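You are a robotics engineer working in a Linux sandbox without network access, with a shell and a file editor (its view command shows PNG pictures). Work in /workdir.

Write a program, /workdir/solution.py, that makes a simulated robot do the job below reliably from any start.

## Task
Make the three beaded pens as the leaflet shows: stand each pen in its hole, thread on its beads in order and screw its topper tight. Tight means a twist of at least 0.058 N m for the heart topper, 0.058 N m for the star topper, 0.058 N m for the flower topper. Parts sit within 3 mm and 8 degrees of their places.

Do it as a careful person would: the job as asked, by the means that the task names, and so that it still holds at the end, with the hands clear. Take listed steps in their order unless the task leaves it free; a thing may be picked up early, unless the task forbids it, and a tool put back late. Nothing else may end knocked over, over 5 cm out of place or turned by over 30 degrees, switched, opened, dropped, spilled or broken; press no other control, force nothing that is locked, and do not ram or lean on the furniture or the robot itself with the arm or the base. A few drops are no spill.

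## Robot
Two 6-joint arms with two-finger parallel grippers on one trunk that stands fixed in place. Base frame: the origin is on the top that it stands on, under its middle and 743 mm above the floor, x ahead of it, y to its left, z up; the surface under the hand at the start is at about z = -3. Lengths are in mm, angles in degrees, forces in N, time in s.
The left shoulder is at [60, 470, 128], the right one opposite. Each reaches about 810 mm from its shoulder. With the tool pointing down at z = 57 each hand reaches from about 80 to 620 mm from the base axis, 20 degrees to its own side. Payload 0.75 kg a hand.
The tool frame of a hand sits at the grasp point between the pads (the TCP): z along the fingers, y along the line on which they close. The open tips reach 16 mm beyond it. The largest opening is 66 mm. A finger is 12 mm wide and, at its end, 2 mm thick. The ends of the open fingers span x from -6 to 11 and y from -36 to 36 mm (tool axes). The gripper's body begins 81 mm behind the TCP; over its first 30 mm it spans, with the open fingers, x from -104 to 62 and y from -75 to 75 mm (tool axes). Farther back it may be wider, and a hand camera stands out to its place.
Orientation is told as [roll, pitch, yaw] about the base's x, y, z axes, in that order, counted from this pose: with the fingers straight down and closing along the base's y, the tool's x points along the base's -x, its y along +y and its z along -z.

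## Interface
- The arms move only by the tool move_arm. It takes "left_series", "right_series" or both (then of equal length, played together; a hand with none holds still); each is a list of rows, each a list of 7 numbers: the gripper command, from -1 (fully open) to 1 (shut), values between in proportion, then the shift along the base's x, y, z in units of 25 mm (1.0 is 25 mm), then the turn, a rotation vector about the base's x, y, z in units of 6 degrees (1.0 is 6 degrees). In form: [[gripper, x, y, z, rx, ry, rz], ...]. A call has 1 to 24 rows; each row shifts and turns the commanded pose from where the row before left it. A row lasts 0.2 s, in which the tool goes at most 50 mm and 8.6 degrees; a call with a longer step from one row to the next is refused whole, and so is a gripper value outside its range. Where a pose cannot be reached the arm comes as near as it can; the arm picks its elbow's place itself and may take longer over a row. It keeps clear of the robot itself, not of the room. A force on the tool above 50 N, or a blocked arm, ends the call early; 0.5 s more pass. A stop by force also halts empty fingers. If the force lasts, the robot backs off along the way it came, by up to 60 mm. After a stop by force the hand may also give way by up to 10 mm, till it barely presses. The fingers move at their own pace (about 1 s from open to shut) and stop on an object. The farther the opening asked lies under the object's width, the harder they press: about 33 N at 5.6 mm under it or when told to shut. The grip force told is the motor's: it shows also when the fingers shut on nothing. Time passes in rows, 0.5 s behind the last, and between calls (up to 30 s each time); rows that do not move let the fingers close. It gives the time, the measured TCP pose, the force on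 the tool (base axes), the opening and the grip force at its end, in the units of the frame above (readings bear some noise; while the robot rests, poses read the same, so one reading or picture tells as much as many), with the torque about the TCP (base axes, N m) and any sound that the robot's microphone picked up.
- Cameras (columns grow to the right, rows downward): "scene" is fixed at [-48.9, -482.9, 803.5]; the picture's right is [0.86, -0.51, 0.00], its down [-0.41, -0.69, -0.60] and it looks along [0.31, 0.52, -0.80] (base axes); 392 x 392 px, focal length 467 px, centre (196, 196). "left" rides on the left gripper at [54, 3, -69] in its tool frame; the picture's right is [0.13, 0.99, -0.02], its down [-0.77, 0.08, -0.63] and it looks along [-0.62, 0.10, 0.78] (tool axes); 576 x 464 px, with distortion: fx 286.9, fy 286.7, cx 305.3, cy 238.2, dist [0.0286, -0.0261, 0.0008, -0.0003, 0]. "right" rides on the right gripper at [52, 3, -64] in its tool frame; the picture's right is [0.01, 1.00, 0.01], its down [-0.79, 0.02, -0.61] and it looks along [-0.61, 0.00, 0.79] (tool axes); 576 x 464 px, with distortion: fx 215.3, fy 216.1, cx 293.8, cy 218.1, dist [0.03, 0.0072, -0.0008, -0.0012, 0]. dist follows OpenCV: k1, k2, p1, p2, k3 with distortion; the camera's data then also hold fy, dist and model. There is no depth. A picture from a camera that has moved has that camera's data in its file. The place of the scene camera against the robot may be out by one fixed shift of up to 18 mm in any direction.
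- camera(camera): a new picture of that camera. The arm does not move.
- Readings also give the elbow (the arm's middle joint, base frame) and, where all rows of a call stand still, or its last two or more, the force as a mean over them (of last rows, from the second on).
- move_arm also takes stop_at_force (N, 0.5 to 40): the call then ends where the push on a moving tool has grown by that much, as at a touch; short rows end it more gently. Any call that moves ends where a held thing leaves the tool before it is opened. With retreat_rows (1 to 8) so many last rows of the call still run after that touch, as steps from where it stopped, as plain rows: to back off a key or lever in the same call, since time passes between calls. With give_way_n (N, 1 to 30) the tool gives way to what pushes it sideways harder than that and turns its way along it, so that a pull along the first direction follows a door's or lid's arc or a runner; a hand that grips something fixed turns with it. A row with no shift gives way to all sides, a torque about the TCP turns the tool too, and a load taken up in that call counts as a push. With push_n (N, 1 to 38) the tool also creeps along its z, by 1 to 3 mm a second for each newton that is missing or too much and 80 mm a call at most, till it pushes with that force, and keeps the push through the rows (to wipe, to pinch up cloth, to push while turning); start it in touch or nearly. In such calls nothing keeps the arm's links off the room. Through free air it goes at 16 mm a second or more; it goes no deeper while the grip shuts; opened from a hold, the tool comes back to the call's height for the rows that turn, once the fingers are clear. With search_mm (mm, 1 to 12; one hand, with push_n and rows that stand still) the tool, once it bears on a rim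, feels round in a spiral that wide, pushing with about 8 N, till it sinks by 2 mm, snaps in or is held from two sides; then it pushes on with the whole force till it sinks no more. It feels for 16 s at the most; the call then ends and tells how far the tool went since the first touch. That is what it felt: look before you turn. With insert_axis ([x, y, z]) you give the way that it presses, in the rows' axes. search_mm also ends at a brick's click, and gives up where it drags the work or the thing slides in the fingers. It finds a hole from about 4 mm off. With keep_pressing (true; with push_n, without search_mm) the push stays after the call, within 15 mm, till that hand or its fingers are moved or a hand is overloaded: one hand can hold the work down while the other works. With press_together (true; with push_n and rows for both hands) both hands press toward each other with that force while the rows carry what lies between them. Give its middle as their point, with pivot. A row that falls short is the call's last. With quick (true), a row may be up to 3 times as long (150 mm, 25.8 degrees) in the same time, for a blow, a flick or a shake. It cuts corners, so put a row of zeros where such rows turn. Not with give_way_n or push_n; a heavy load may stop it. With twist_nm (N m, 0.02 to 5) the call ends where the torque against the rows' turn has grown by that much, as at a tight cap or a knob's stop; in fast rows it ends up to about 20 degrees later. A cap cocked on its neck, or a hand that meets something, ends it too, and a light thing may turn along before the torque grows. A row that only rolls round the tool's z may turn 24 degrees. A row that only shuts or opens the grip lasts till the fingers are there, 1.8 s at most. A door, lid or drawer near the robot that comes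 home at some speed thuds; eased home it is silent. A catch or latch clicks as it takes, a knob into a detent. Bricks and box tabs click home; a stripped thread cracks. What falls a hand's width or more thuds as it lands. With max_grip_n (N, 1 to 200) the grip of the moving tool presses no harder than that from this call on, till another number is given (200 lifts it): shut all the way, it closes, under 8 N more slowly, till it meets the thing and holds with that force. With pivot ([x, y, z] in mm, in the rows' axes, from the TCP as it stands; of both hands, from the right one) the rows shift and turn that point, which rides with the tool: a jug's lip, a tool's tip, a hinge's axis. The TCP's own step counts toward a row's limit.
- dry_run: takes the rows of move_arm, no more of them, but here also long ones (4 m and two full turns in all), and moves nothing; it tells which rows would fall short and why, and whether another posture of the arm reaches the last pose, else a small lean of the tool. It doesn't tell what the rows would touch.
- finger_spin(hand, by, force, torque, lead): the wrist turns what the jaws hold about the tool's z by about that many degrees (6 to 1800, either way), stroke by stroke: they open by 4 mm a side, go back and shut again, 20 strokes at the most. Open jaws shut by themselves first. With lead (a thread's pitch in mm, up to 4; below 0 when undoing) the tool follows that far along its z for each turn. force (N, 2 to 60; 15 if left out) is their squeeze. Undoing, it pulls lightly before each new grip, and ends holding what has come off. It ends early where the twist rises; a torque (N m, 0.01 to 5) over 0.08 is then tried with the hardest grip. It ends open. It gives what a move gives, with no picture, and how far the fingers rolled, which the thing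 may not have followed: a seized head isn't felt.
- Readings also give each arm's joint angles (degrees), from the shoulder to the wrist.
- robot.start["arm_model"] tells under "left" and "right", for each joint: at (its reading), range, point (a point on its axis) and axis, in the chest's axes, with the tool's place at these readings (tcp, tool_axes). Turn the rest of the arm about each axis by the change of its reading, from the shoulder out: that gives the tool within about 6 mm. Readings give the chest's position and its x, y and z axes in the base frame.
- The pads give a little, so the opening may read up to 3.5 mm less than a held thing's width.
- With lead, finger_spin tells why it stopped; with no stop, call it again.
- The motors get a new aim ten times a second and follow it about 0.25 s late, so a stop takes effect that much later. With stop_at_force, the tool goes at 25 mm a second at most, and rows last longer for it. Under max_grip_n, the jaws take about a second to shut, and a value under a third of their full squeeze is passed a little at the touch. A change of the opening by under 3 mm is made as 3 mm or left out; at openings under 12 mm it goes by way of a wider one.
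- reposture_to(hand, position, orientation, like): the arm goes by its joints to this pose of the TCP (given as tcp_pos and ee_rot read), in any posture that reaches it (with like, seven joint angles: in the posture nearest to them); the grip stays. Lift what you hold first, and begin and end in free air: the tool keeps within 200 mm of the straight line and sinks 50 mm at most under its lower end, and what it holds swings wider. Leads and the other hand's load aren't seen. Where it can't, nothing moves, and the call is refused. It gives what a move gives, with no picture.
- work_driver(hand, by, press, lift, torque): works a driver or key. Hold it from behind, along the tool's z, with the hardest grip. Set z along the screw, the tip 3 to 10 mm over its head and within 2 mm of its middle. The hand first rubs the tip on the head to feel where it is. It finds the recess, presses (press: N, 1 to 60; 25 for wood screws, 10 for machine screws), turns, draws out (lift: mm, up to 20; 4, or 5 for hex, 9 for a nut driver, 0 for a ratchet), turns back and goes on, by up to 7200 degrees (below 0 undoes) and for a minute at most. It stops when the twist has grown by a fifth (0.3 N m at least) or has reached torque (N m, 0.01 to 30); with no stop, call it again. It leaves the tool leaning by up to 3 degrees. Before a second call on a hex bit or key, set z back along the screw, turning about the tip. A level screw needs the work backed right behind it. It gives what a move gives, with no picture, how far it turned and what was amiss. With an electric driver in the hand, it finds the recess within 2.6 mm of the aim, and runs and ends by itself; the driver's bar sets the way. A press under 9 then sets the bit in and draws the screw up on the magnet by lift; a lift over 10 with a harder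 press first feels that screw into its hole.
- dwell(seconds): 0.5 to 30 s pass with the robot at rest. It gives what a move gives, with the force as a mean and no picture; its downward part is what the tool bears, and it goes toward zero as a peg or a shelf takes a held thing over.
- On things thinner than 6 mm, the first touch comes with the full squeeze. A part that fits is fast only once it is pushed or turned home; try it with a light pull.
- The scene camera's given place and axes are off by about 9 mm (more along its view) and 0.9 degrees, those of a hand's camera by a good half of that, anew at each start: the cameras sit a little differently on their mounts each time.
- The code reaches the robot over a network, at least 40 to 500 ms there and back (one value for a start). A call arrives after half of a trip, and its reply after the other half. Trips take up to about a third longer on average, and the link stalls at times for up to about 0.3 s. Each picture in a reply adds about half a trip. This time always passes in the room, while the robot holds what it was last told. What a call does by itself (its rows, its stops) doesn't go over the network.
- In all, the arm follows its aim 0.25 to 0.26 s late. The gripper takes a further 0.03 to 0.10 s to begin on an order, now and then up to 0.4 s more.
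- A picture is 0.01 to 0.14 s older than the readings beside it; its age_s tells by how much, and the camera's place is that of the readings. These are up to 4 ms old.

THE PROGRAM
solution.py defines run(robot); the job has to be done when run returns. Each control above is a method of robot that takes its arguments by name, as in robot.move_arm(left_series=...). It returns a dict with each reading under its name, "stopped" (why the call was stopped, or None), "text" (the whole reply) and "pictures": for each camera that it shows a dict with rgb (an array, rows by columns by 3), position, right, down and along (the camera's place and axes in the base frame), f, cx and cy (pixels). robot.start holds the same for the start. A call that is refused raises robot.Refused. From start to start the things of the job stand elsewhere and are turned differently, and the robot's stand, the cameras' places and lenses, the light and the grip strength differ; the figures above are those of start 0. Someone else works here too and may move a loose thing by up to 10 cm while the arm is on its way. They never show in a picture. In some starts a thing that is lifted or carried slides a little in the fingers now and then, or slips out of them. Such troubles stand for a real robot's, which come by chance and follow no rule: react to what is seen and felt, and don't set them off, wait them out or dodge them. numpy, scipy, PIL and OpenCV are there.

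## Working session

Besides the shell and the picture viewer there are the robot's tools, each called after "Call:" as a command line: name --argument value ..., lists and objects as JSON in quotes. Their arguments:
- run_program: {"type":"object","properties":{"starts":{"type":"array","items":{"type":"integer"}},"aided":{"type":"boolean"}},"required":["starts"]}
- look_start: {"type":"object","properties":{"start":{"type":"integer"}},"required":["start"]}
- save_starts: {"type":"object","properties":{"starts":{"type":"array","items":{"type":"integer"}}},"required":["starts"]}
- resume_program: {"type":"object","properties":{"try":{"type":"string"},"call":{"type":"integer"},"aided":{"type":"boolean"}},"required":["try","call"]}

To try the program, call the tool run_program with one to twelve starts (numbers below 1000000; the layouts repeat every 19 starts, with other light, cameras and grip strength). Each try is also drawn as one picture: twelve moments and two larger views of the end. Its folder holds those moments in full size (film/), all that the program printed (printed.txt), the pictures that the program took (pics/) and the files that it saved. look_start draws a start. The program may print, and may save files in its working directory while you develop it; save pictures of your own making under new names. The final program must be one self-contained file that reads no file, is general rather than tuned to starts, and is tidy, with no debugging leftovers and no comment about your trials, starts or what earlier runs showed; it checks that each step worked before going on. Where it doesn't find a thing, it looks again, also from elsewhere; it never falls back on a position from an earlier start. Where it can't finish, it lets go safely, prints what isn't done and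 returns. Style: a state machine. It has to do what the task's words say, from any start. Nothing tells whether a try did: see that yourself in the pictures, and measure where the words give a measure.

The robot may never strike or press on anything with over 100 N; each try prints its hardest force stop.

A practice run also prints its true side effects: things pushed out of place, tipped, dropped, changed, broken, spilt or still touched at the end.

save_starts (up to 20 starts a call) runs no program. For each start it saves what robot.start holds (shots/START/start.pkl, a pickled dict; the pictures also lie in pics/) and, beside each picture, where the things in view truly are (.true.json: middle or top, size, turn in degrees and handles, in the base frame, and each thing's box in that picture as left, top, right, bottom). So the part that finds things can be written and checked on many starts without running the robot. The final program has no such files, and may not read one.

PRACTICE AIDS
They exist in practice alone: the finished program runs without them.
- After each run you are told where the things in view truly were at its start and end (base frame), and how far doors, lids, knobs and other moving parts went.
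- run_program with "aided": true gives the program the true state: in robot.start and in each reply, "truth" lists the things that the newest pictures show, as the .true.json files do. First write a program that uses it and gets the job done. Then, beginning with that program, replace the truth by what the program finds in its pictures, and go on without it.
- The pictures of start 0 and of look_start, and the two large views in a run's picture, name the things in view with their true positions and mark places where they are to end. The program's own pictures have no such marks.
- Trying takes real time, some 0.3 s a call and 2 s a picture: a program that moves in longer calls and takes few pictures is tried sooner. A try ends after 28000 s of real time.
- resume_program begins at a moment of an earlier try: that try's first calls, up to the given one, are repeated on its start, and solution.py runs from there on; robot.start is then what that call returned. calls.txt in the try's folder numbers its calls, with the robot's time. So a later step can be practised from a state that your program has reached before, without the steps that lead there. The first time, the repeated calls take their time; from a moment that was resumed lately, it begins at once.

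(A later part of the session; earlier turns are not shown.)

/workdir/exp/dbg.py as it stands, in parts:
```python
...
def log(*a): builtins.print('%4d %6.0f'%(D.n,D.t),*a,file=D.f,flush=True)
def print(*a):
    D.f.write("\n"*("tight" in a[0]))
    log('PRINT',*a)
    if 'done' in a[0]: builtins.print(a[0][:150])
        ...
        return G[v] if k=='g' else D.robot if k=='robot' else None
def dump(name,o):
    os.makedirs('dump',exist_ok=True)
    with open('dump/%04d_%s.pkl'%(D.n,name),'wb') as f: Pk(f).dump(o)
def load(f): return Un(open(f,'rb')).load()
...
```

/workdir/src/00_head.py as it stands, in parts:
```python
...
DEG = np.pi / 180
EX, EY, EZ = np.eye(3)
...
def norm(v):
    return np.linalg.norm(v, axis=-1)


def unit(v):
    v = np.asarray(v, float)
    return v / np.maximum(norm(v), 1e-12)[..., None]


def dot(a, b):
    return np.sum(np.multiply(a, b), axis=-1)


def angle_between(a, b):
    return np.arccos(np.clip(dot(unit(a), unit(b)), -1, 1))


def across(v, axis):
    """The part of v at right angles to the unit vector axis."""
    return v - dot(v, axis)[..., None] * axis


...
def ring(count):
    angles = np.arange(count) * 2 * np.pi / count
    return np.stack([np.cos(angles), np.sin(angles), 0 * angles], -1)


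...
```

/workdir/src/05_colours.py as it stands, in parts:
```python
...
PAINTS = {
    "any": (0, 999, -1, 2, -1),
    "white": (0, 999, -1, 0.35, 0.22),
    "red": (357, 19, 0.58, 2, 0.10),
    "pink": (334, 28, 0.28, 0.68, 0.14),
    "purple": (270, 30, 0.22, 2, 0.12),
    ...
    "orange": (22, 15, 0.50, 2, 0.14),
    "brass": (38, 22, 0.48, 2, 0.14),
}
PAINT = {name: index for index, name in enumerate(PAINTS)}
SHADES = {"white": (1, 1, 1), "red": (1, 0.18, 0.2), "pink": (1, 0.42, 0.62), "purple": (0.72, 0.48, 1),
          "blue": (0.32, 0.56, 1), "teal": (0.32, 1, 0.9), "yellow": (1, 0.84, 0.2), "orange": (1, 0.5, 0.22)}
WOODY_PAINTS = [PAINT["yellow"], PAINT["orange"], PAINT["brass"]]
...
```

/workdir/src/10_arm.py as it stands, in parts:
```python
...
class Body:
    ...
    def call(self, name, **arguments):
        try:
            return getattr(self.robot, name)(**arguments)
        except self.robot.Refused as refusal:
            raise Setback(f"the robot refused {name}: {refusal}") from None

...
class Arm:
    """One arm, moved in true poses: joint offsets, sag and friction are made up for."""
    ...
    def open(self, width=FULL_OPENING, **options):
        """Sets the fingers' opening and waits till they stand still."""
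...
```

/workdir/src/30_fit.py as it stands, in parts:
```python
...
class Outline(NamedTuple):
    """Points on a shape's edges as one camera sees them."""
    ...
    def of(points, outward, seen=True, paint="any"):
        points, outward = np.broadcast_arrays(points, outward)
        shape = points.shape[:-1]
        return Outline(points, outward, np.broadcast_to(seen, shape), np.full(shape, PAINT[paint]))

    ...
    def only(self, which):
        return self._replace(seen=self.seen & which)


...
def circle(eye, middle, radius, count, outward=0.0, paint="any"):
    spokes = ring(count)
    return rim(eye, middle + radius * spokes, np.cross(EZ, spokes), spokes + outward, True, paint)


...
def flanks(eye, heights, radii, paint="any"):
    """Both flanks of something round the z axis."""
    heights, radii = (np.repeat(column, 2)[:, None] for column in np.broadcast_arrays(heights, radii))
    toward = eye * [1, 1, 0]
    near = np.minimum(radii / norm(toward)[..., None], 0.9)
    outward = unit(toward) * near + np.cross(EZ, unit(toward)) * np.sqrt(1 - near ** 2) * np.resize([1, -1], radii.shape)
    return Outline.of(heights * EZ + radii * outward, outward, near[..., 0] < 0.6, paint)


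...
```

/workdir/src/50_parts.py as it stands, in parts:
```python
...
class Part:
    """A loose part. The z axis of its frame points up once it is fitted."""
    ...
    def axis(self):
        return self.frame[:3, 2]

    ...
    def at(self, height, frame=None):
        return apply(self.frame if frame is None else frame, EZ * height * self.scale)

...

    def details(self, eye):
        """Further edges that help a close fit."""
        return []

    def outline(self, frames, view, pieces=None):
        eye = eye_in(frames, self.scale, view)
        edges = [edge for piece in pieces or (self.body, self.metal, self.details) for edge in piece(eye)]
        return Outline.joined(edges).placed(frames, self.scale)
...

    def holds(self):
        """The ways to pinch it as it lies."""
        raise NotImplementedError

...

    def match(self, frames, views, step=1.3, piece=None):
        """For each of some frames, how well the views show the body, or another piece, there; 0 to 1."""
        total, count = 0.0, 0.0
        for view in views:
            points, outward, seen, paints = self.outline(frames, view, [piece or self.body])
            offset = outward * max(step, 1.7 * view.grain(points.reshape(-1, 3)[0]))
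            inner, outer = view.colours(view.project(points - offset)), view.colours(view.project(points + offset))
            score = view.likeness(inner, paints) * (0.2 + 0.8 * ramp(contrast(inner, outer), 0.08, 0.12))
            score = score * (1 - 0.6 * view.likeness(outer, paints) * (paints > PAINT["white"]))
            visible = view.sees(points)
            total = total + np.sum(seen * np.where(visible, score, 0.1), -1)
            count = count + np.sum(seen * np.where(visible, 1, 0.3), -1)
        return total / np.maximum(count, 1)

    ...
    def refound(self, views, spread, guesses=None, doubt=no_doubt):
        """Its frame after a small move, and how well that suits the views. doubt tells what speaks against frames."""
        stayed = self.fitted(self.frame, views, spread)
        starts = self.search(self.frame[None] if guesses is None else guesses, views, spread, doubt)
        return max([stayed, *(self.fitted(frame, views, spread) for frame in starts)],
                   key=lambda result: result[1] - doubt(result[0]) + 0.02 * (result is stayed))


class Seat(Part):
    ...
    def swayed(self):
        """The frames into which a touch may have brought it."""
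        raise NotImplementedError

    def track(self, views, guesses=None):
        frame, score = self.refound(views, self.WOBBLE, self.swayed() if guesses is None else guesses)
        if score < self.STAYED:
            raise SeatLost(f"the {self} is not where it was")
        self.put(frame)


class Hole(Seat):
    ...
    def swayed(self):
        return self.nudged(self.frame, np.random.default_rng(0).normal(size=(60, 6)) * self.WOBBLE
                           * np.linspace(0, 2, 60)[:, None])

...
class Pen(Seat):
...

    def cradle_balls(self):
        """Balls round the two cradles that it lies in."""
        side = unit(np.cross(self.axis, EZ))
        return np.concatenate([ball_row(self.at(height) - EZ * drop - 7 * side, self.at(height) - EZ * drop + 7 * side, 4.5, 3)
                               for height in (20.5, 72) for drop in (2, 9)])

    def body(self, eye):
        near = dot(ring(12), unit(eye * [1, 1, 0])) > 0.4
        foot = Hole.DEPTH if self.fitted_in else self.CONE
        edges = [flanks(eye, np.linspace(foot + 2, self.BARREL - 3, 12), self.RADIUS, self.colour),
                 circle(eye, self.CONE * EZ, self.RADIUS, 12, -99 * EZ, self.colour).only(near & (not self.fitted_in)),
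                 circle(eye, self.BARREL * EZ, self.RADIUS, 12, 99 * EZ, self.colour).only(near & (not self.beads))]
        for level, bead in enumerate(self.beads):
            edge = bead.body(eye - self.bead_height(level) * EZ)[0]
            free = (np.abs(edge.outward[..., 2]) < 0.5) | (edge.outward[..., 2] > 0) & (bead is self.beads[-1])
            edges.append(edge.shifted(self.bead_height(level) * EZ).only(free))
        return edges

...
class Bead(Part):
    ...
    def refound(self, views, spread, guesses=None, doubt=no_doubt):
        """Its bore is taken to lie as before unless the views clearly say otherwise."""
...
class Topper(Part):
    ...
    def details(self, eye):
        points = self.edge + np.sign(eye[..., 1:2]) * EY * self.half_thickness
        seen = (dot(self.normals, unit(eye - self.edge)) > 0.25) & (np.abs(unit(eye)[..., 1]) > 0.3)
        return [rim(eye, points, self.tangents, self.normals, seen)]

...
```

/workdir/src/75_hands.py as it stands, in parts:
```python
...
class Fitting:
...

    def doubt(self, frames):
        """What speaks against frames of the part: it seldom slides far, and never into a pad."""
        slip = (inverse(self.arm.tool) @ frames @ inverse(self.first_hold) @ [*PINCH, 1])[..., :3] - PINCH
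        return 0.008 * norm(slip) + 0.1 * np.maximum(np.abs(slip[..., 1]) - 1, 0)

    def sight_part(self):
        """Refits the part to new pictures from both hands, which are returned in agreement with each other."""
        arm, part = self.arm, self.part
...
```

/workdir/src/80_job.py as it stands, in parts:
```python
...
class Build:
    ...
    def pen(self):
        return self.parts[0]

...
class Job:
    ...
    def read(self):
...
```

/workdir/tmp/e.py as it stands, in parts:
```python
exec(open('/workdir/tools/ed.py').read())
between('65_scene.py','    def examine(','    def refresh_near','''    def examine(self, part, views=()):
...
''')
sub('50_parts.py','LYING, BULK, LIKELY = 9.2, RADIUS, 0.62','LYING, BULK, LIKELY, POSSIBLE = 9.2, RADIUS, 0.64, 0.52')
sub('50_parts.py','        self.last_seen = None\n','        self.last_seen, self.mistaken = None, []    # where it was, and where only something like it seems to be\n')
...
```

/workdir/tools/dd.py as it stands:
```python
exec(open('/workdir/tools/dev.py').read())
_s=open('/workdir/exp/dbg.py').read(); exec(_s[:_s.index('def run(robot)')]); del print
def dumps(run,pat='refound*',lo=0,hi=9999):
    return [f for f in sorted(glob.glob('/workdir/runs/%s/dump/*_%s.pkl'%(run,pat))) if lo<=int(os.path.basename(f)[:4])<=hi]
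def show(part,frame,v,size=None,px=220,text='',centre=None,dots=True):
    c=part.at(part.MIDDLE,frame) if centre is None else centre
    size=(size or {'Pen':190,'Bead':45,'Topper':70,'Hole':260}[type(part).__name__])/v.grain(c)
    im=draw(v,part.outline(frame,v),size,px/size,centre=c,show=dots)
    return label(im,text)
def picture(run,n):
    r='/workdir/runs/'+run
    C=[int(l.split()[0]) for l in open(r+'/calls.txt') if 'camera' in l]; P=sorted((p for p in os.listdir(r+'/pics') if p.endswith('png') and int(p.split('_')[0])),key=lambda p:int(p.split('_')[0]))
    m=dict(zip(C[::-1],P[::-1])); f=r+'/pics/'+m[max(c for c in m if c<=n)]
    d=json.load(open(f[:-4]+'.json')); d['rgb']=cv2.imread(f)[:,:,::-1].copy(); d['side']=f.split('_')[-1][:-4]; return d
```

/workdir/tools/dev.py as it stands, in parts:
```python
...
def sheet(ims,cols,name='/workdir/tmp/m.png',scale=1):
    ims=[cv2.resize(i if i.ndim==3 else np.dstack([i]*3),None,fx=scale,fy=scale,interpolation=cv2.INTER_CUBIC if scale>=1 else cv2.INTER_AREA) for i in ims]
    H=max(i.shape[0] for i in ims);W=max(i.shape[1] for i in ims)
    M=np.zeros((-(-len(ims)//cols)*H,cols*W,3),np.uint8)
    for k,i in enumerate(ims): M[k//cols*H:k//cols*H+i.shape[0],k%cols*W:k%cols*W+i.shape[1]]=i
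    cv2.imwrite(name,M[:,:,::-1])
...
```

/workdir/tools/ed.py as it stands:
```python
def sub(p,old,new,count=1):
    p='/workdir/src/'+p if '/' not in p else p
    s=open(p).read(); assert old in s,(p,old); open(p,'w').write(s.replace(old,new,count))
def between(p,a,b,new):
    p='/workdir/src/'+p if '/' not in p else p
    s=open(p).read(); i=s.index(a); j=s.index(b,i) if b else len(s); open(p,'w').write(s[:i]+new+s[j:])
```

```bash
cd /workdir && cat tools/dev.py | head -30; cat > tools/t_track.py <<'E'
# t_track.py tag runs... : re-run pen tracking on dumps where a bead is on the rod; aside should be small
exec(open('/workdir/tools/dd.py').read())
import re
out=[]
for run in sys.argv[2:]:
    L=open('/workdir/runs/%s/log.txt'%run).read().split('\n')
    G_={int(l.split()[0]):l for l in L if ' gauge depth' in l}
    for f in dumps(run,'refound_*_pen'):
        n=int(os.path.basename(f)[:4])
        if n not in G_: continue
        o=[g for g in dumps(run,'refound_*',n,n) if g!=f]
        if not o or 'stand' in o[0]: continue
        pen,views,spread,guesses,(frame,score)=load(f)
        part,_,_,_,(pf,_)=load(o[0])
        got=[]
        rf=Part.refound
        def tap(s,*a,**k): r=rf(s,*a,**k); got.append(r); return r
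        Part.refound=tap
        try: pen.track(views)
        except Setback: pass
        Part.refound=rf
        fr,sc=got[0]
        e=part.at(part.ENTRY,pf)-pen.at(pen.MOUTH,fr)
        out.append((run,n,str(part),len(pen.beads),-e@fr[:3,2],norm(across(e,fr[:3,2])),sc,angle_between(fr[:3,2],EZ)/DEG,pen.at(pen.MOUTH,fr)))
pickle.dump(out,open('/workdir/tmp/track_%s.pkl'%sys.argv[1],'wb'))
E
cat > tools/track.sh <<'E'
#!/bin/bash
cd /workdir; export OMP_NUM_THREADS=1 OPENBLAS_NUM_THREADS=1
(python3 tools/t_track.py $1a 029_start11 029_start33 029_start40 029_start42 026_start20 026_start31 & python3 tools/t_track.py $1b 029_start43 029_start44 029_start45 029_start36 026_start37 026_start32; wait)
python3 - <<F
import pickle,numpy as np
ld=lambda t:sum((pickle.load(open('tmp/track_%s%s.pkl'%(t,x),'rb')) for x in 'ab'),[])
A=ld('$1'); B=ld('base')
on=np.array([a[5] for a in A if a[4]>7]); print('n',len(A),'aside on rod',np.round(np.percentile(on,[50,75,90,97,100]),2),'rms %.2f'%np.sqrt(np.mean(np.minimum(on,3)**2)))
on=np.array([a[5] for a in A if a[4]>2 and 'topper' in a[2]]); print('topper',np.round(np.percentile(on,[50,75,90,100]),2))
print('score',np.round(np.percentile([a[6] for a in A],[0,1,5,25,50]),2),'tilt',np.round(np.percentile([a[7] for a in A],[50,90,97,99,100]),1))
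d=np.array([np.linalg.norm(a[8]-b[8]) for a,b in zip(A,B)]); print('change',np.round(np.percentile(d,[50,90,97]),2))
for a,b,x in zip(A,B,d):
    if x>1.8 or a[6]<0.48 or a[7]>4 or (a[4]>7 and a[5]>2.6): print(a[0][2:3]+a[0][9:],*a[1:4],'d %.1f aside %.1f (%.1f) sc %.2f (%.2f) tilt %.1f (%.1f)'%(a[4],a[5],b[5],a[6],b[6],a[7],b[7]))
F
E
chmod +x tools/track.sh; time tools/track.sh base
```

```text
"""offline helpers: loads src/*.py into this namespace"""
import glob,pickle,sys,time,os,json
for _f in sorted(glob.glob('/workdir/src/*.py')): exec(compile(open(_f).read(),_f,'exec'))
np.set_printoptions(suppress=True,linewidth=200,precision=2)
class FakeRobot:
    def __init__(s,start): s.start=start
def views_of(run,cal=None):
    """all hand views of a logged run, calibrated with the run's cal.pkl"""
    log=pickle.load(open(run+'/log.pkl','rb'))
    cal=cal or run+'/cal.pkl'
    c=pickle.load(open(cal,'rb')) if os.path.exists(cal) else None
    body=Body(FakeRobot(c['start'] if c else log[0][2])); arms=dict(zip(SIDES,body.arms)); V=[]
    if c:
        for h in SIDES: arms[h].offsets,arms[h].mount,arms[h].base=(c[h]+(np.eye(4),))[:3]
    for n,kw,d,note in log:
        if 'left_tcp_pos' in d: body.reading=d
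        if n=='camera' and kw['camera']!='scene':
            v=View(d['pictures'][kw['camera']],arms[kw['camera']]); v.note=note; v.truth=d.get('truth'); v.reading=body.reading; V.append(v)
    return log,arms,V
def sheet(ims,cols,name='/workdir/tmp/m.png',scale=1):
    ims=[cv2.resize(i if i.ndim==3 else np.dstack([i]*3),None,fx=scale,fy=scale,interpolation=cv2.INTER_CUBIC if scale>=1 else cv2.INTER_AREA) for i in ims]
    H=max(i.shape[0] for i in ims);W=max(i.shape[1] for i in ims)
    M=np.zeros((-(-len(ims)//cols)*H,cols*W,3),np.uint8)
    for k,i in enumerate(ims): M[k//cols*H:k//cols*H+i.shape[0],k%cols*W:k%cols*W+i.shape[1]]=i
    cv2.imwrite(name,M[:,:,::-1])
def ortho(v,origin,ex,ey,w,h,res):
    """picture resampled on a plane; origin at the middle, ex to the right, ey down"""
    a,b=np.meshgrid((np.arange(int(w/res))+.5)*res-w/2,(np.arange(int(h/res))+.5)*res-h/2)
    px=v.project(np.asarray(origin)+a[...,None]*np.asarray(ex)+b[...,None]*np.asarray(ey)).astype(np.float32)
    return cv2.remap(v.rgb,px[...,0],px[...,1],cv2.INTER_CUBIC)
n 463 aside on rod [ 0.53  0.95  2.75  4.32 11.3 ] rms 1.20
topper [0.47 0.64 0.76 0.94]
score [0.37 0.42 0.5  0.66 0.73] tilt [1.6 2.6 3.3 4.  8.2]
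change [0. 0. 0.]
911 302 white bead 0 d 14.1 aside 6.0 (6.0) sc 0.61 (0.61) tilt 4.7 (4.7)
911 348 white bead 0 d 13.5 aside 9.0 (9.0) sc 0.53 (0.53) tilt 5.7 (5.7)
911 369 white bead 0 d 0.1 aside 14.4 (14.4) sc 0.50 (0.50) tilt 8.2 (8.2)
911 393 white bead 0 d -18.0 aside 10.9 (10.9) sc 0.50 (0.50) tilt 6.0 (6.0)
911 403 white bead 0 d -1.9 aside 0.5 (0.5) sc 0.45 (0.45) tilt 3.5 (3.5)
911 406 white bead 0 d 0.0 aside 0.2 (0.2) sc 0.41 (0.41) tilt 4.3 (4.3)
911 417 white bead 0 d -1.4 aside 1.6 (1.6) sc 0.46 (0.46) tilt 3.3 (3.3)
911 427 white bead 0 d -2.9 aside 0.6 (0.6) sc 0.44 (0.44) tilt 3.0 (3.0)
911 430 white bead 0 d 12.5 aside 1.0 (1.0) sc 0.43 (0.43) tilt 3.0 (3.0)
933 462 red bead 1 d 11.5 aside 3.6 (3.6) sc 0.77 (0.77) tilt 1.6 (1.6)
940 390 white bead 1 d 13.3 aside 2.8 (2.8) sc 0.77 (0.77) tilt 0.4 (0.4)
942 393 white bead 1 d 13.6 aside 2.9 (2.9) sc 0.72 (0.72) tilt 0.8 (0.8)
620 195 yellow bead 0 d -19.4 aside 6.2 (6.2) sc 0.37 (0.37) tilt 2.1 (2.1)
620 199 yellow bead 0 d -1.7 aside 3.4 (3.4) sc 0.38 (0.38) tilt 2.2 (2.2)
620 202 yellow bead 0 d 12.4 aside 1.2 (1.2) sc 0.38 (0.38) tilt 3.2 (3.2)
620 230 blue bead 0 d -19.2 aside 0.6 (0.6) sc 0.47 (0.47) tilt 0.8 (0.8)
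631 380 red bead 1 d 12.2 aside 3.1 (3.1) sc 0.76 (0.76) tilt 2.0 (2.0)
945 531 pink bead 2 d 12.7 aside 3.4 (3.4) sc 0.85 (0.85) tilt 1.9 (1.9)
936 336 purple bead 1 d 11.8 aside 4.6 (4.6) sc 0.82 (0.82) tilt 1.6 (1.6)
637 200 yellow bead 0 d 12.7 aside 11.3 (11.3) sc 0.58 (0.58) tilt 3.4 (3.4)
637 253 blue bead 0 d -18.4 aside 0.3 (0.3) sc 0.37 (0.37) tilt 0.4 (0.4)
637 261 blue bead 0 d -1.6 aside 0.2 (0.2) sc 0.42 (0.42) tilt 0.2 (0.2)
637 264 blue bead 0 d 14.5 aside 0.7 (0.7) sc 0.44 (0.44) tilt 0.4 (0.4)
637 380 white bead 1 d 11.7 aside 3.6 (3.6) sc 0.64 (0.64) tilt 1.8 (1.8)
632 363 teal bead 1 d 11.3 aside 3.1 (3.1) sc 0.61 (0.61) tilt 1.0 (1.0)
632 501 white bead 2 d 11.7 aside 3.0 (3.0) sc 0.54 (0.54) tilt 2.8 (2.8)
real	1m5.839s
user	2m1.482s
sys	0m4.604s
```

```bash
cd /workdir && cat > tools/see2.py <<'E'
# see2.py pattern run:call...
exec(open('/workdir/tools/dd.py').read())
ims=[]
for x in sys.argv[2:]:
  run,n=x.split(':'); n=int(n)
  for f in dumps(run,'refound_'+sys.argv[1],n,n):
    part,views,spread,guesses,(frame,score)=load(f)
    if os.environ.get('NEW'):
        part.track(views); frame=part.frame
    for v in views[:3]:
        c=part.at(95,frame) if isinstance(part,Pen) and part.fitted_in else None
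        ims.append(show(part,frame,v,text='%s %s %.2f'%(x,v.arm.side[0],score),centre=c,px=330,size=120 if isinstance(part,Pen) else None))
        ims.append(show(part,frame,v,centre=c,dots=False,px=330,size=120 if isinstance(part,Pen) else None))
sheet(ims[:30],4)
E
python3 tools/see2.py '*_pen' 026_start20:195 026_start37:200 026_start37:253 029_start36:336
```

```text
(no output)
```

View /workdir/tmp/m.png

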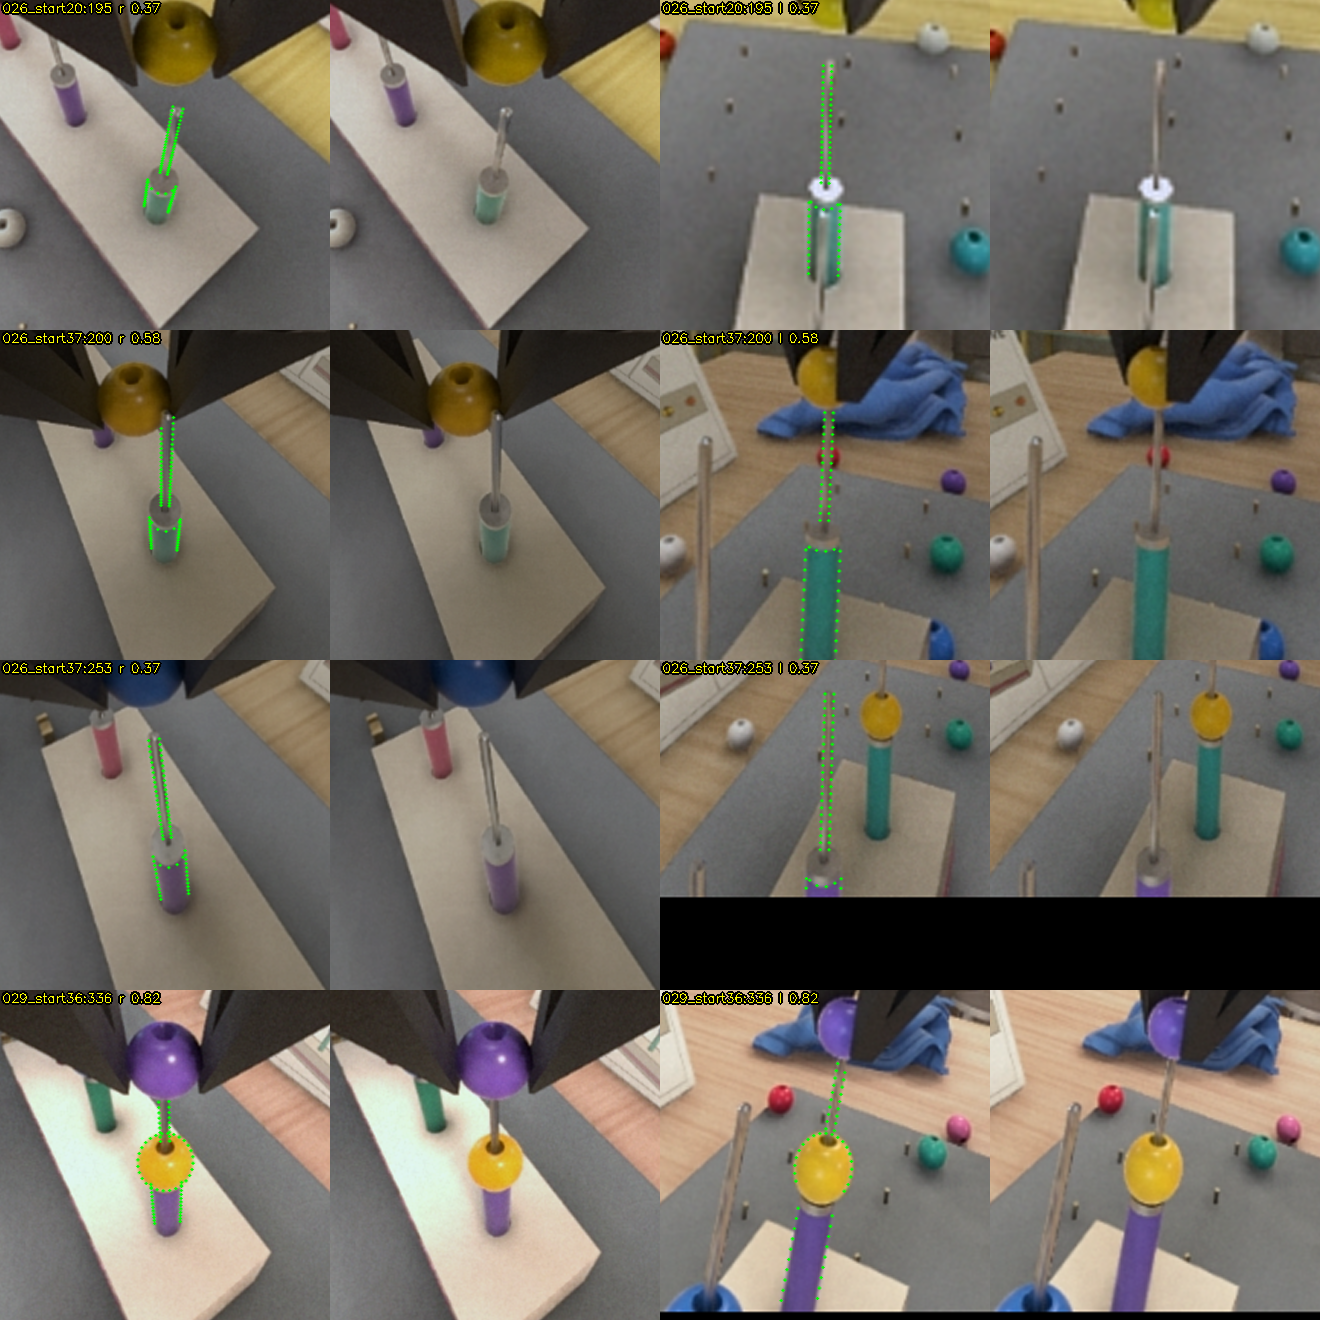

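```bash
cd /workdir && cp -r src tmp/src_029 && python3 - <<'E'
exec(open('tools/ed.py').read())
sub('30_fit.py','''    """Both flanks of something round the z axis."""
''','''    """Both flanks of something round the z axis. Seen from near that axis, gloss hides their paint."""
''')
sub('30_fit.py','''    return Outline.of(heights * EZ + radii * outward, outward, near[..., 0] < 0.6, paint)
''','''    edges = Outline.of(heights * EZ + radii * outward, outward, near[..., 0] < 0.6, paint)
    return edges._replace(paints=np.where(np.abs(unit(eye - edges.points)[..., 2]) > 0.85, PAINT["any"], edges.paints))
''')
E
tools/track.sh x1
python3 - <<'E'
exec(open('/workdir/tools/ed.py').read())
sub('50_parts.py','''    def track(self, views, guesses=None):
        frame, score = self.refound(views, self.WOBBLE, self.swayed() if guesses is None else guesses)
''','''    def doubt(self, frames):
        """What speaks against some frames as its next one."""
        return 0.0

    def track(self, views, guesses=None):
        frame, score = self.refound(views, self.WOBBLE, self.swayed() if guesses is None else guesses, self.doubt)
''')
sub('50_parts.py','''    def cradle_balls(self):
''','''    def doubt(self, frames):
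        overlean = np.maximum(angle_between(frames[..., :3, 2], self.fitted_in.axis) - self.SLANT, 0)
        return 0.1 * overlean / DEG + 0.008 * norm((frames - self.frame) @ [0, 0, self.MOUTH * self.scale, 1])

    def cradle_balls(self):
''')
E
tools/track.sh x2
python3 - <<'E'
exec(open('/workdir/tools/ed.py').read())
sub('50_parts.py','''    def holds(self):
        rolls =''','''    def details(self, eye):
        toward = unit(eye - self.COLLAR * EZ)
        far = (dot(ring(16), unit(eye * [1, 1, 0])) < 0.3) & (toward[..., 2] > 0.6) & (not self.beads)
        return [circle(eye, self.COLLAR * EZ, self.RADIUS, 16).only(far)]

    def holds(self):
        rolls =''')
E
tools/track.sh x3
```

```text
n 463 aside on rod [0.52 0.86 2.13 3.31 5.81] rms 1.11
topper [0.49 0.64 0.76 0.93]
score [0.57 0.61 0.69 0.76 0.81] tilt [1.6 2.4 2.9 3.3 4.4]
change [0.03 0.44 1.25]
911 302 white bead 0 d 14.0 aside 0.2 (6.0) sc 0.81 (0.61) tilt 1.3 (4.7)
911 348 white bead 0 d 13.0 aside 0.5 (9.0) sc 0.81 (0.53) tilt 2.0 (5.7)
911 355 white bead 0 d -1.2 aside 7.1 (10.5) sc 0.82 (0.59) tilt 4.4 (3.4)
911 369 white bead 0 d -0.8 aside 5.5 (14.4) sc 0.80 (0.50) tilt 0.6 (8.2)
911 393 white bead 0 d -18.6 aside 2.2 (10.9) sc 0.78 (0.50) tilt 3.1 (6.0)
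911 399 white bead 0 d -1.4 aside 11.7 (12.9) sc 0.77 (0.48) tilt 1.8 (3.3)
911 406 white bead 0 d -0.0 aside 4.1 (0.2) sc 0.79 (0.41) tilt 2.4 (4.3)
940 390 white bead 1 d 13.3 aside 2.8 (2.8) sc 0.80 (0.77) tilt 0.5 (0.4)
942 393 white bead 1 d 13.6 aside 2.8 (2.9) sc 0.76 (0.72) tilt 0.8 (0.8)
631 380 red bead 1 d 12.2 aside 3.1 (3.1) sc 0.76 (0.76) tilt 2.0 (2.0)
945 531 pink bead 2 d 12.7 aside 3.4 (3.4) sc 0.87 (0.85) tilt 1.9 (1.9)
936 336 purple bead 1 d 11.8 aside 4.6 (4.6) sc 0.93 (0.82) tilt 1.6 (1.6)
637 185 yellow bead 0 d -18.7 aside 2.7 (4.3) sc 0.72 (0.50) tilt 0.0 (3.1)
637 200 yellow bead 0 d 12.3 aside 5.8 (11.3) sc 0.64 (0.58) tilt 0.8 (3.4)
637 380 white bead 1 d 11.7 aside 3.7 (3.6) sc 0.79 (0.64) tilt 1.9 (1.8)
632 363 teal bead 1 d 11.3 aside 3.1 (3.1) sc 0.74 (0.61) tilt 1.7 (1.0)
632 501 white bead 2 d 11.7 aside 3.0 (3.0) sc 0.68 (0.54) tilt 2.8 (2.8)
n 463 aside on rod [0.52 0.86 2.13 3.53 5.81] rms 1.12
topper [0.48 0.64 0.76 0.93]
score [0.52 0.63 0.68 0.76 0.81] tilt [1.6 2.4 2.9 3.3 4.3]
change [0.03 0.38 1.23]
911 302 white bead 0 d 14.0 aside 0.2 (6.0) sc 0.81 (0.61) tilt 1.3 (4.7)
911 317 white bead 0 d -0.7 aside 5.4 (9.8) sc 0.70 (0.50) tilt 2.1 (2.0)
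911 348 white bead 0 d 13.0 aside 0.5 (9.0) sc 0.81 (0.53) tilt 2.0 (5.7)
911 355 white bead 0 d -0.7 aside 6.8 (10.5) sc 0.81 (0.59) tilt 4.3 (3.4)
911 369 white bead 0 d -0.8 aside 5.3 (14.4) sc 0.78 (0.50) tilt 0.6 (8.2)
911 393 white bead 0 d -18.5 aside 0.4 (10.9) sc 0.74 (0.50) tilt 1.6 (6.0)
911 399 white bead 0 d -1.9 aside 6.4 (12.9) sc 0.73 (0.48) tilt 3.1 (3.3)
911 406 white bead 0 d 0.3 aside 3.3 (0.2) sc 0.81 (0.41) tilt 2.5 (4.3)
933 462 red bead 1 d 11.5 aside 3.6 (3.6) sc 0.77 (0.77) tilt 1.6 (1.6)
940 390 white bead 1 d 13.3 aside 2.8 (2.8) sc 0.80 (0.77) tilt 0.5 (0.4)
942 393 white bead 1 d 13.6 aside 2.8 (2.9) sc 0.76 (0.72) tilt 0.8 (0.8)
620 195 yellow bead 0 d -19.0 aside 0.7 (6.2) sc 0.52 (0.37) tilt 3.9 (2.1)
631 380 red bead 1 d 12.2 aside 3.1 (3.1) sc 0.76 (0.76) tilt 2.0 (2.0)
945 531 pink bead 2 d 12.7 aside 3.4 (3.4) sc 0.87 (0.85) tilt 1.9 (1.9)
936 336 purple bead 1 d 11.8 aside 4.6 (4.6) sc 0.93 (0.82) tilt 1.6 (1.6)
637 185 yellow bead 0 d -18.7 aside 2.7 (4.3) sc 0.72 (0.50) tilt 0.0 (3.1)
637 200 yellow bead 0 d 12.3 aside 5.8 (11.3) sc 0.64 (0.58) tilt 0.8 (3.4)
637 380 white bead 1 d 11.7 aside 3.7 (3.6) sc 0.79 (0.64) tilt 1.9 (1.8)
632 363 teal bead 1 d 11.3 aside 3.1 (3.1) sc 0.74 (0.61) tilt 1.7 (1.0)
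632 501 white bead 2 d 11.7 aside 3.0 (3.0) sc 0.68 (0.54) tilt 2.8 (2.8)
n 463 aside on rod [0.53 0.84 2.1  3.53 5.9 ] rms 1.13
topper [0.48 0.64 0.76 0.93]
score [0.52 0.63 0.68 0.76 0.81] tilt [1.6 2.4 2.8 3.2 4.4]
change [0.04 0.46 1.51]
911 302 white bead 0 d 14.0 aside 0.3 (6.0) sc 0.81 (0.61) tilt 1.3 (4.7)
911 317 white bead 0 d -0.6 aside 6.6 (9.8) sc 0.66 (0.50) tilt 1.4 (2.0)
911 348 white bead 0 d 13.0 aside 0.6 (9.0) sc 0.81 (0.53) tilt 1.9 (5.7)
911 355 white bead 0 d -0.7 aside 6.8 (10.5) sc 0.82 (0.59) tilt 4.4 (3.4)
911 369 white bead 0 d -0.8 aside 5.2 (14.4) sc 0.79 (0.50) tilt 0.7 (8.2)
911 393 white bead 0 d -18.5 aside 0.4 (10.9) sc 0.74 (0.50) tilt 1.6 (6.0)
911 399 white bead 0 d -1.8 aside 8.2 (12.9) sc 0.78 (0.48) tilt 2.9 (3.3)
911 403 white bead 0 d -1.8 aside 2.4 (0.5) sc 0.79 (0.45) tilt 2.5 (3.5)
911 406 white bead 0 d 0.3 aside 2.9 (0.2) sc 0.81 (0.41) tilt 2.6 (4.3)
933 462 red bead 1 d 11.5 aside 3.6 (3.6) sc 0.77 (0.77) tilt 1.6 (1.6)
940 390 white bead 1 d 13.3 aside 2.8 (2.8) sc 0.80 (0.77) tilt 0.5 (0.4)
942 393 white bead 1 d 13.6 aside 2.8 (2.9) sc 0.76 (0.72) tilt 0.8 (0.8)
620 195 yellow bead 0 d -19.0 aside 0.8 (6.2) sc 0.52 (0.37) tilt 3.8 (2.1)
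631 380 red bead 1 d 12.2 aside 3.1 (3.1) sc 0.76 (0.76) tilt 2.0 (2.0)
945 531 pink bead 2 d 12.7 aside 3.4 (3.4) sc 0.87 (0.85) tilt 1.9 (1.9)
936 294 white bead 0 d 12.6 aside 3.3 (2.3) sc 0.87 (0.85) tilt 2.6 (1.6)
936 336 purple bead 1 d 11.8 aside 4.6 (4.6) sc 0.93 (0.82) tilt 1.6 (1.6)
637 185 yellow bead 0 d -18.7 aside 2.7 (4.3) sc 0.71 (0.50) tilt 0.1 (3.1)
637 200 yellow bead 0 d 12.3 aside 5.9 (11.3) sc 0.63 (0.58) tilt 0.8 (3.4)
637 380 white bead 1 d 11.7 aside 3.7 (3.6) sc 0.79 (0.64) tilt 1.9 (1.8)
632 363 teal bead 1 d 11.3 aside 3.1 (3.1) sc 0.74 (0.61) tilt 1.7 (1.0)
632 501 white bead 2 d 11.7 aside 3.0 (3.0) sc 0.68 (0.54) tilt 2.8 (2.8)
```

```bash
cd /workdir && cp tmp/src_029/30_fit.py tmp/src_029/50_parts.py src/ && grep -n "palette" src/*.py && python3 - <<'E'
exec(open('tools/ed.py').read())
sub('05_colours.py','''    "brass": (38, 22, 0.48, 2, 0.14),
''','''    "brass": (38, 22, 0.48, 2, 0.14),
    "pale pink": (342, 38, 0.14, 0.68, 0.14),     # a glossy barrel, seen at a grazing angle
    "pale purple": (285, 50, 0.08, 2, 0.12),
    "pale teal": (152, 52, 0.08, 2, 0.10),
''')
sub('50_parts.py','''        edges = [flanks(eye, np.linspace(foot + 2, self.BARREL - 3, 12), self.RADIUS, self.colour),
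''','''        barrel = flanks(eye, np.linspace(foot + 2, self.BARREL - 3, 12), self.RADIUS, self.colour)
        grazed = (unit(eye - barrel.points)[..., 2] > 0.75) & bool(self.fitted_in)
        edges = [barrel._replace(paints=np.where(grazed, PAINT[f"pale {self.colour}"], barrel.paints)),
''')
E
tools/track.sh x4
```

```text
src/05_colours.py:33:    """How well colours suit rows of a palette, from 0 to 1."""
src/10_arm.py:121:        self.palette = np.array(list(PAINTS.values()), np.float32)
src/20_camera.py:89:        return likeness(colours, self.arm.palette[paints])
src/40_kit.py:78:            middle, tolerance, pale = arm.palette[paint, :3]
src/40_kit.py:80:                arm.palette[paint, 2] = max(pale, saturation + 0.08)Traceback (most recent call last):
Traceback (most recent call last):
  File "/workdir/tools/t_track.py", line 19, in <module>
    try: pen.track(views)
         ~~~~~~~~~^^^^^^^
  File "/workdir/src/50_parts.py", line 214, in track
    frame, score = self.refound(views, self.WOBBLE, self.swayed() if guesses is None else guesses)
                   ~~~~~~~~~~~~^^^^^^^^^^^^^^^^^^^^^^^^^^^^^^^^^^^^^^^^^^^^^^^^^^^^^^^^^^^^^^^^^^^
  File "/workdir/tools/t_track.py", line 17, in tap
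    def tap(s,*a,**k): r=rf(s,*a,**k); got.append(r); return r
                         ~~^^^^^^^^^^
  File "/workdir/src/50_parts.py", line 193, in refound
    stayed = self.fitted(self.frame, views, spread)
  File "/workdir/src/50_parts.py", line 170, in fitted
    fit = Fit(views, lambda values, view: self.outline(self.nudged(frame, values), view, pieces),
  File "/workdir/src/30_fit.py", line 125, in __init__
    found = [self.measure(view, outline, spread, reach) for view in views]
             ~~~~~~~~~~~~^^^^^^^^^^^^^^^^^^^^^^^^^^^^^^
  File "/workdir/src/30_fit.py", line 148, in measure
    offsets, clear = edge_offsets(view, pixels, normals, paints[seen], reach)
                     ~~~~~~~~~~~~^^^^^^^^^^^^^^^^^^^^^^^^^^^^^^^^^^^^^^^^^^^^
  File "/workdir/src/30_fit.py", line 103, in edge_offsets
    suits = ndimage.maximum_filter1d(view.likeness(inner, paints[:, None]), 3, origin=1)
                                     ~~~~~~~~~~~~~^^^^^^^^^^^^^^^^^^^^^^^^
  File "/workdir/src/20_camera.py", line 89, in likeness
    return likeness(colours, self.arm.palette[paints])
                             ~~~~~~~~~~~~~~~~^^^^^^^^
IndexError: index 12 is out of bounds for axis 0 with size 10
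  File "/workdir/tools/t_track.py", line 19, in <module>
    try: pen.track(views)
         ~~~~~~~~~^^^^^^^
  File "/workdir/src/50_parts.py", line 214, in track
    frame, score = self.refound(views, self.WOBBLE, self.swayed() if guesses is None else guesses)
                   ~~~~~~~~~~~~^^^^^^^^^^^^^^^^^^^^^^^^^^^^^^^^^^^^^^^^^^^^^^^^^^^^^^^^^^^^^^^^^^^
  File "/workdir/tools/t_track.py", line 17, in tap
    def tap(s,*a,**k): r=rf(s,*a,**k); got.append(r); return r
                         ~~^^^^^^^^^^
  File "/workdir/src/50_parts.py", line 193, in refound
    stayed = self.fitted(self.frame, views, spread)
  File "/workdir/src/50_parts.py", line 170, in fitted
    fit = Fit(views, lambda values, view: self.outline(self.nudged(frame, values), view, pieces),
              spread, (3, 2, 1.5))
  File "/workdir/src/30_fit.py", line 125, in __init__
    found = [self.measure(view, outline, spread, reach) for view in views]
             ~~~~~~~~~~~~^^^^^^^^^^^^^^^^^^^^^^^^^^^^^^
  File "/workdir/src/30_fit.py", line 148, in measure
    offsets, clear = edge_offsets(view, pixels, normals, paints[seen], reach)
                     ~~~~~~~~~~~~^^^^^^^^^^^^^^^^^^^^^^^^^^^^^^^^^^^^^^^^^^^^
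  File "/workdir/src/30_fit.py", line 103, in edge_offsets
    suits = ndimage.maximum_filter1d(view.likeness(inner, paints[:, None]), 3, origin=1)
                                     ~~~~~~~~~~~~~^^^^^^^^^^^^^^^^^^^^^^^^
  File "/workdir/src/20_camera.py", line 89, in likeness
    return likeness(colours, self.arm.palette[paints])
                             ~~~~~~~~~~~~~~~~^^^^^^^^
IndexError: index 12 is out of bounds for axis 0 with size 10
Traceback (most recent call last):
  File "<stdin>", line 3, in <module>
  File "<stdin>", line 2, in <lambda>
  File "<stdin>", line 2, in <genexpr>
FileNotFoundError: [Errno 2] No such file or directory: 'tmp/track_x4a.pkl'
```

```bash
cd /workdir && python3 - <<'E'
exec(open('tools/ed.py').read())
sub('exp/dbg.py','''def dump(name,o):''','''def _ss(a,d):
    a.__dict__.update(d); a.palette=np.r_[a.palette,np.array(list(PAINTS.values()),np.float32)[len(a.palette):]]
Arm.__setstate__=_ss
def dump(name,o):''')
E
tools/track.sh x4 2>&1 | tail -30
```

```text
n 463 aside on rod [ 0.54  0.91  2.79  4.37 11.21] rms 1.19
topper [0.49 0.66 0.78 1.01]
score [0.52 0.58 0.65 0.74 0.79] tilt [1.6 2.6 3.2 3.7 5.3]
change [0.03 0.46 2.17]
911 299 white bead 0 d -1.5 aside 2.9 (0.7) sc 0.60 (0.51) tilt 3.5 (1.2)
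911 302 white bead 0 d 13.8 aside 5.3 (6.0) sc 0.71 (0.61) tilt 3.3 (4.7)
911 345 white bead 0 d -0.9 aside 6.9 (0.3) sc 0.61 (0.50) tilt 1.7 (2.0)
911 348 white bead 0 d 13.0 aside 0.5 (9.0) sc 0.61 (0.53) tilt 2.0 (5.7)
911 369 white bead 0 d -0.6 aside 6.2 (14.4) sc 0.63 (0.50) tilt 3.7 (8.2)
911 383 white bead 0 d -0.7 aside 12.8 (14.8) sc 0.52 (0.50) tilt 3.0 (1.8)
911 393 white bead 0 d -18.3 aside 3.1 (10.9) sc 0.62 (0.50) tilt 3.2 (6.0)
911 399 white bead 0 d -2.1 aside 2.2 (12.9) sc 0.70 (0.48) tilt 5.3 (3.3)
911 403 white bead 0 d -2.0 aside 3.7 (0.5) sc 0.64 (0.45) tilt 3.0 (3.5)
911 406 white bead 0 d 0.2 aside 2.7 (0.2) sc 0.69 (0.41) tilt 2.7 (4.3)
911 417 white bead 0 d -1.4 aside 6.2 (1.6) sc 0.68 (0.46) tilt 3.3 (3.3)
933 462 red bead 1 d 11.5 aside 3.6 (3.6) sc 0.80 (0.77) tilt 1.7 (1.6)
940 390 white bead 1 d 13.3 aside 2.8 (2.8) sc 0.84 (0.77) tilt 0.5 (0.4)
942 393 white bead 1 d 13.6 aside 2.8 (2.9) sc 0.81 (0.72) tilt 0.6 (0.8)
620 195 yellow bead 0 d -19.0 aside 0.8 (6.2) sc 0.60 (0.37) tilt 3.9 (2.1)
620 199 yellow bead 0 d -1.7 aside 4.3 (3.4) sc 0.65 (0.38) tilt 3.0 (2.2)
620 202 yellow bead 0 d 12.7 aside 5.9 (1.2) sc 0.70 (0.38) tilt 5.0 (3.2)
631 380 red bead 1 d 12.2 aside 3.0 (3.1) sc 0.78 (0.76) tilt 2.1 (2.0)
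945 531 pink bead 2 d 12.7 aside 3.4 (3.4) sc 0.85 (0.85) tilt 1.9 (1.9)
936 294 white bead 0 d 12.4 aside 3.9 (2.3) sc 0.86 (0.85) tilt 3.1 (1.6)
936 336 purple bead 1 d 11.8 aside 4.6 (4.6) sc 0.91 (0.82) tilt 1.6 (1.6)
637 185 yellow bead 0 d -18.3 aside 4.2 (4.3) sc 0.59 (0.50) tilt 1.4 (3.1)
637 200 yellow bead 0 d 12.4 aside 11.2 (11.3) sc 0.70 (0.58) tilt 3.1 (3.4)
637 380 white bead 1 d 11.7 aside 3.6 (3.6) sc 0.76 (0.64) tilt 1.9 (1.8)
632 501 white bead 2 d 11.7 aside 3.0 (3.0) sc 0.57 (0.54) tilt 2.7 (2.8)
```

```bash
cd /workdir && cp tmp/src_029/05_colours.py src/ && python3 - <<'E'
exec(open('tools/ed.py').read())
sub('50_parts.py','PAINT[f"pale {self.colour}"]','PAINT["any"]')
sub('50_parts.py','[..., 2] > 0.75) & bool','[..., 2] > 0.8) & bool')
sub('50_parts.py','''    def holds(self):
        rolls =''','''    def match(self, frames, views, step=1.3, piece=None):
        """Once it stands, the rod tells most about its lean."""
        pieces = (self.body, self.metal) if self.fitted_in else (piece,)
        return np.mean([Part.match(self, frames, views, step, each) for each in pieces], 0)

    def holds(self):
        rolls =''')
E
tools/track.sh x5 2>&1 | tail -30
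```

```text
n 463 aside on rod [ 0.54  0.91  2.13  3.63 11.21] rms 1.15
topper [0.49 0.64 0.76 0.93]
score [0.59 0.61 0.66 0.73 0.79] tilt [1.6 2.5 2.9 3.4 5.9]
change [0.04 0.48 1.52]
911 302 white bead 0 d 14.0 aside 0.2 (6.0) sc 0.77 (0.61) tilt 1.3 (4.7)
911 345 white bead 0 d -1.0 aside 3.3 (0.3) sc 0.84 (0.50) tilt 1.1 (2.0)
911 348 white bead 0 d 13.0 aside 0.5 (9.0) sc 0.77 (0.53) tilt 2.0 (5.7)
911 355 white bead 0 d -0.4 aside 11.0 (10.5) sc 0.77 (0.59) tilt 0.9 (3.4)
911 369 white bead 0 d -0.7 aside 5.5 (14.4) sc 0.77 (0.50) tilt 0.5 (8.2)
911 393 white bead 0 d -18.6 aside 3.4 (10.9) sc 0.73 (0.50) tilt 3.5 (6.0)
911 399 white bead 0 d -2.1 aside 2.2 (12.9) sc 0.68 (0.48) tilt 5.3 (3.3)
911 403 white bead 0 d -2.1 aside 3.1 (0.5) sc 0.76 (0.45) tilt 2.7 (3.5)
911 406 white bead 0 d 0.0 aside 2.5 (0.2) sc 0.74 (0.41) tilt 2.9 (4.3)
933 462 red bead 1 d 11.5 aside 3.6 (3.6) sc 0.77 (0.77) tilt 1.6 (1.6)
940 390 white bead 1 d 13.3 aside 2.8 (2.8) sc 0.78 (0.77) tilt 0.5 (0.4)
620 202 yellow bead 0 d 13.1 aside 6.7 (1.2) sc 0.68 (0.38) tilt 5.9 (3.2)
631 380 red bead 1 d 12.2 aside 3.1 (3.1) sc 0.84 (0.76) tilt 1.9 (2.0)
945 531 pink bead 2 d 12.7 aside 3.4 (3.4) sc 0.75 (0.85) tilt 1.9 (1.9)
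936 294 white bead 0 d 12.6 aside 2.9 (2.3) sc 0.81 (0.85) tilt 2.3 (1.6)
936 336 purple bead 1 d 11.8 aside 4.6 (4.6) sc 0.88 (0.82) tilt 1.6 (1.6)
637 185 yellow bead 0 d -18.6 aside 2.8 (4.3) sc 0.77 (0.50) tilt 0.2 (3.1)
637 197 yellow bead 0 d -1.6 aside 6.2 (0.8) sc 0.77 (0.50) tilt 0.1 (2.8)
637 200 yellow bead 0 d 12.4 aside 11.2 (11.3) sc 0.74 (0.58) tilt 3.1 (3.4)
637 380 white bead 1 d 11.7 aside 3.7 (3.6) sc 0.73 (0.64) tilt 1.9 (1.8)
632 363 teal bead 1 d 11.3 aside 3.1 (3.1) sc 0.72 (0.61) tilt 1.7 (1.0)
632 501 white bead 2 d 11.7 aside 3.0 (3.0) sc 0.66 (0.54) tilt 2.8 (2.8)
```

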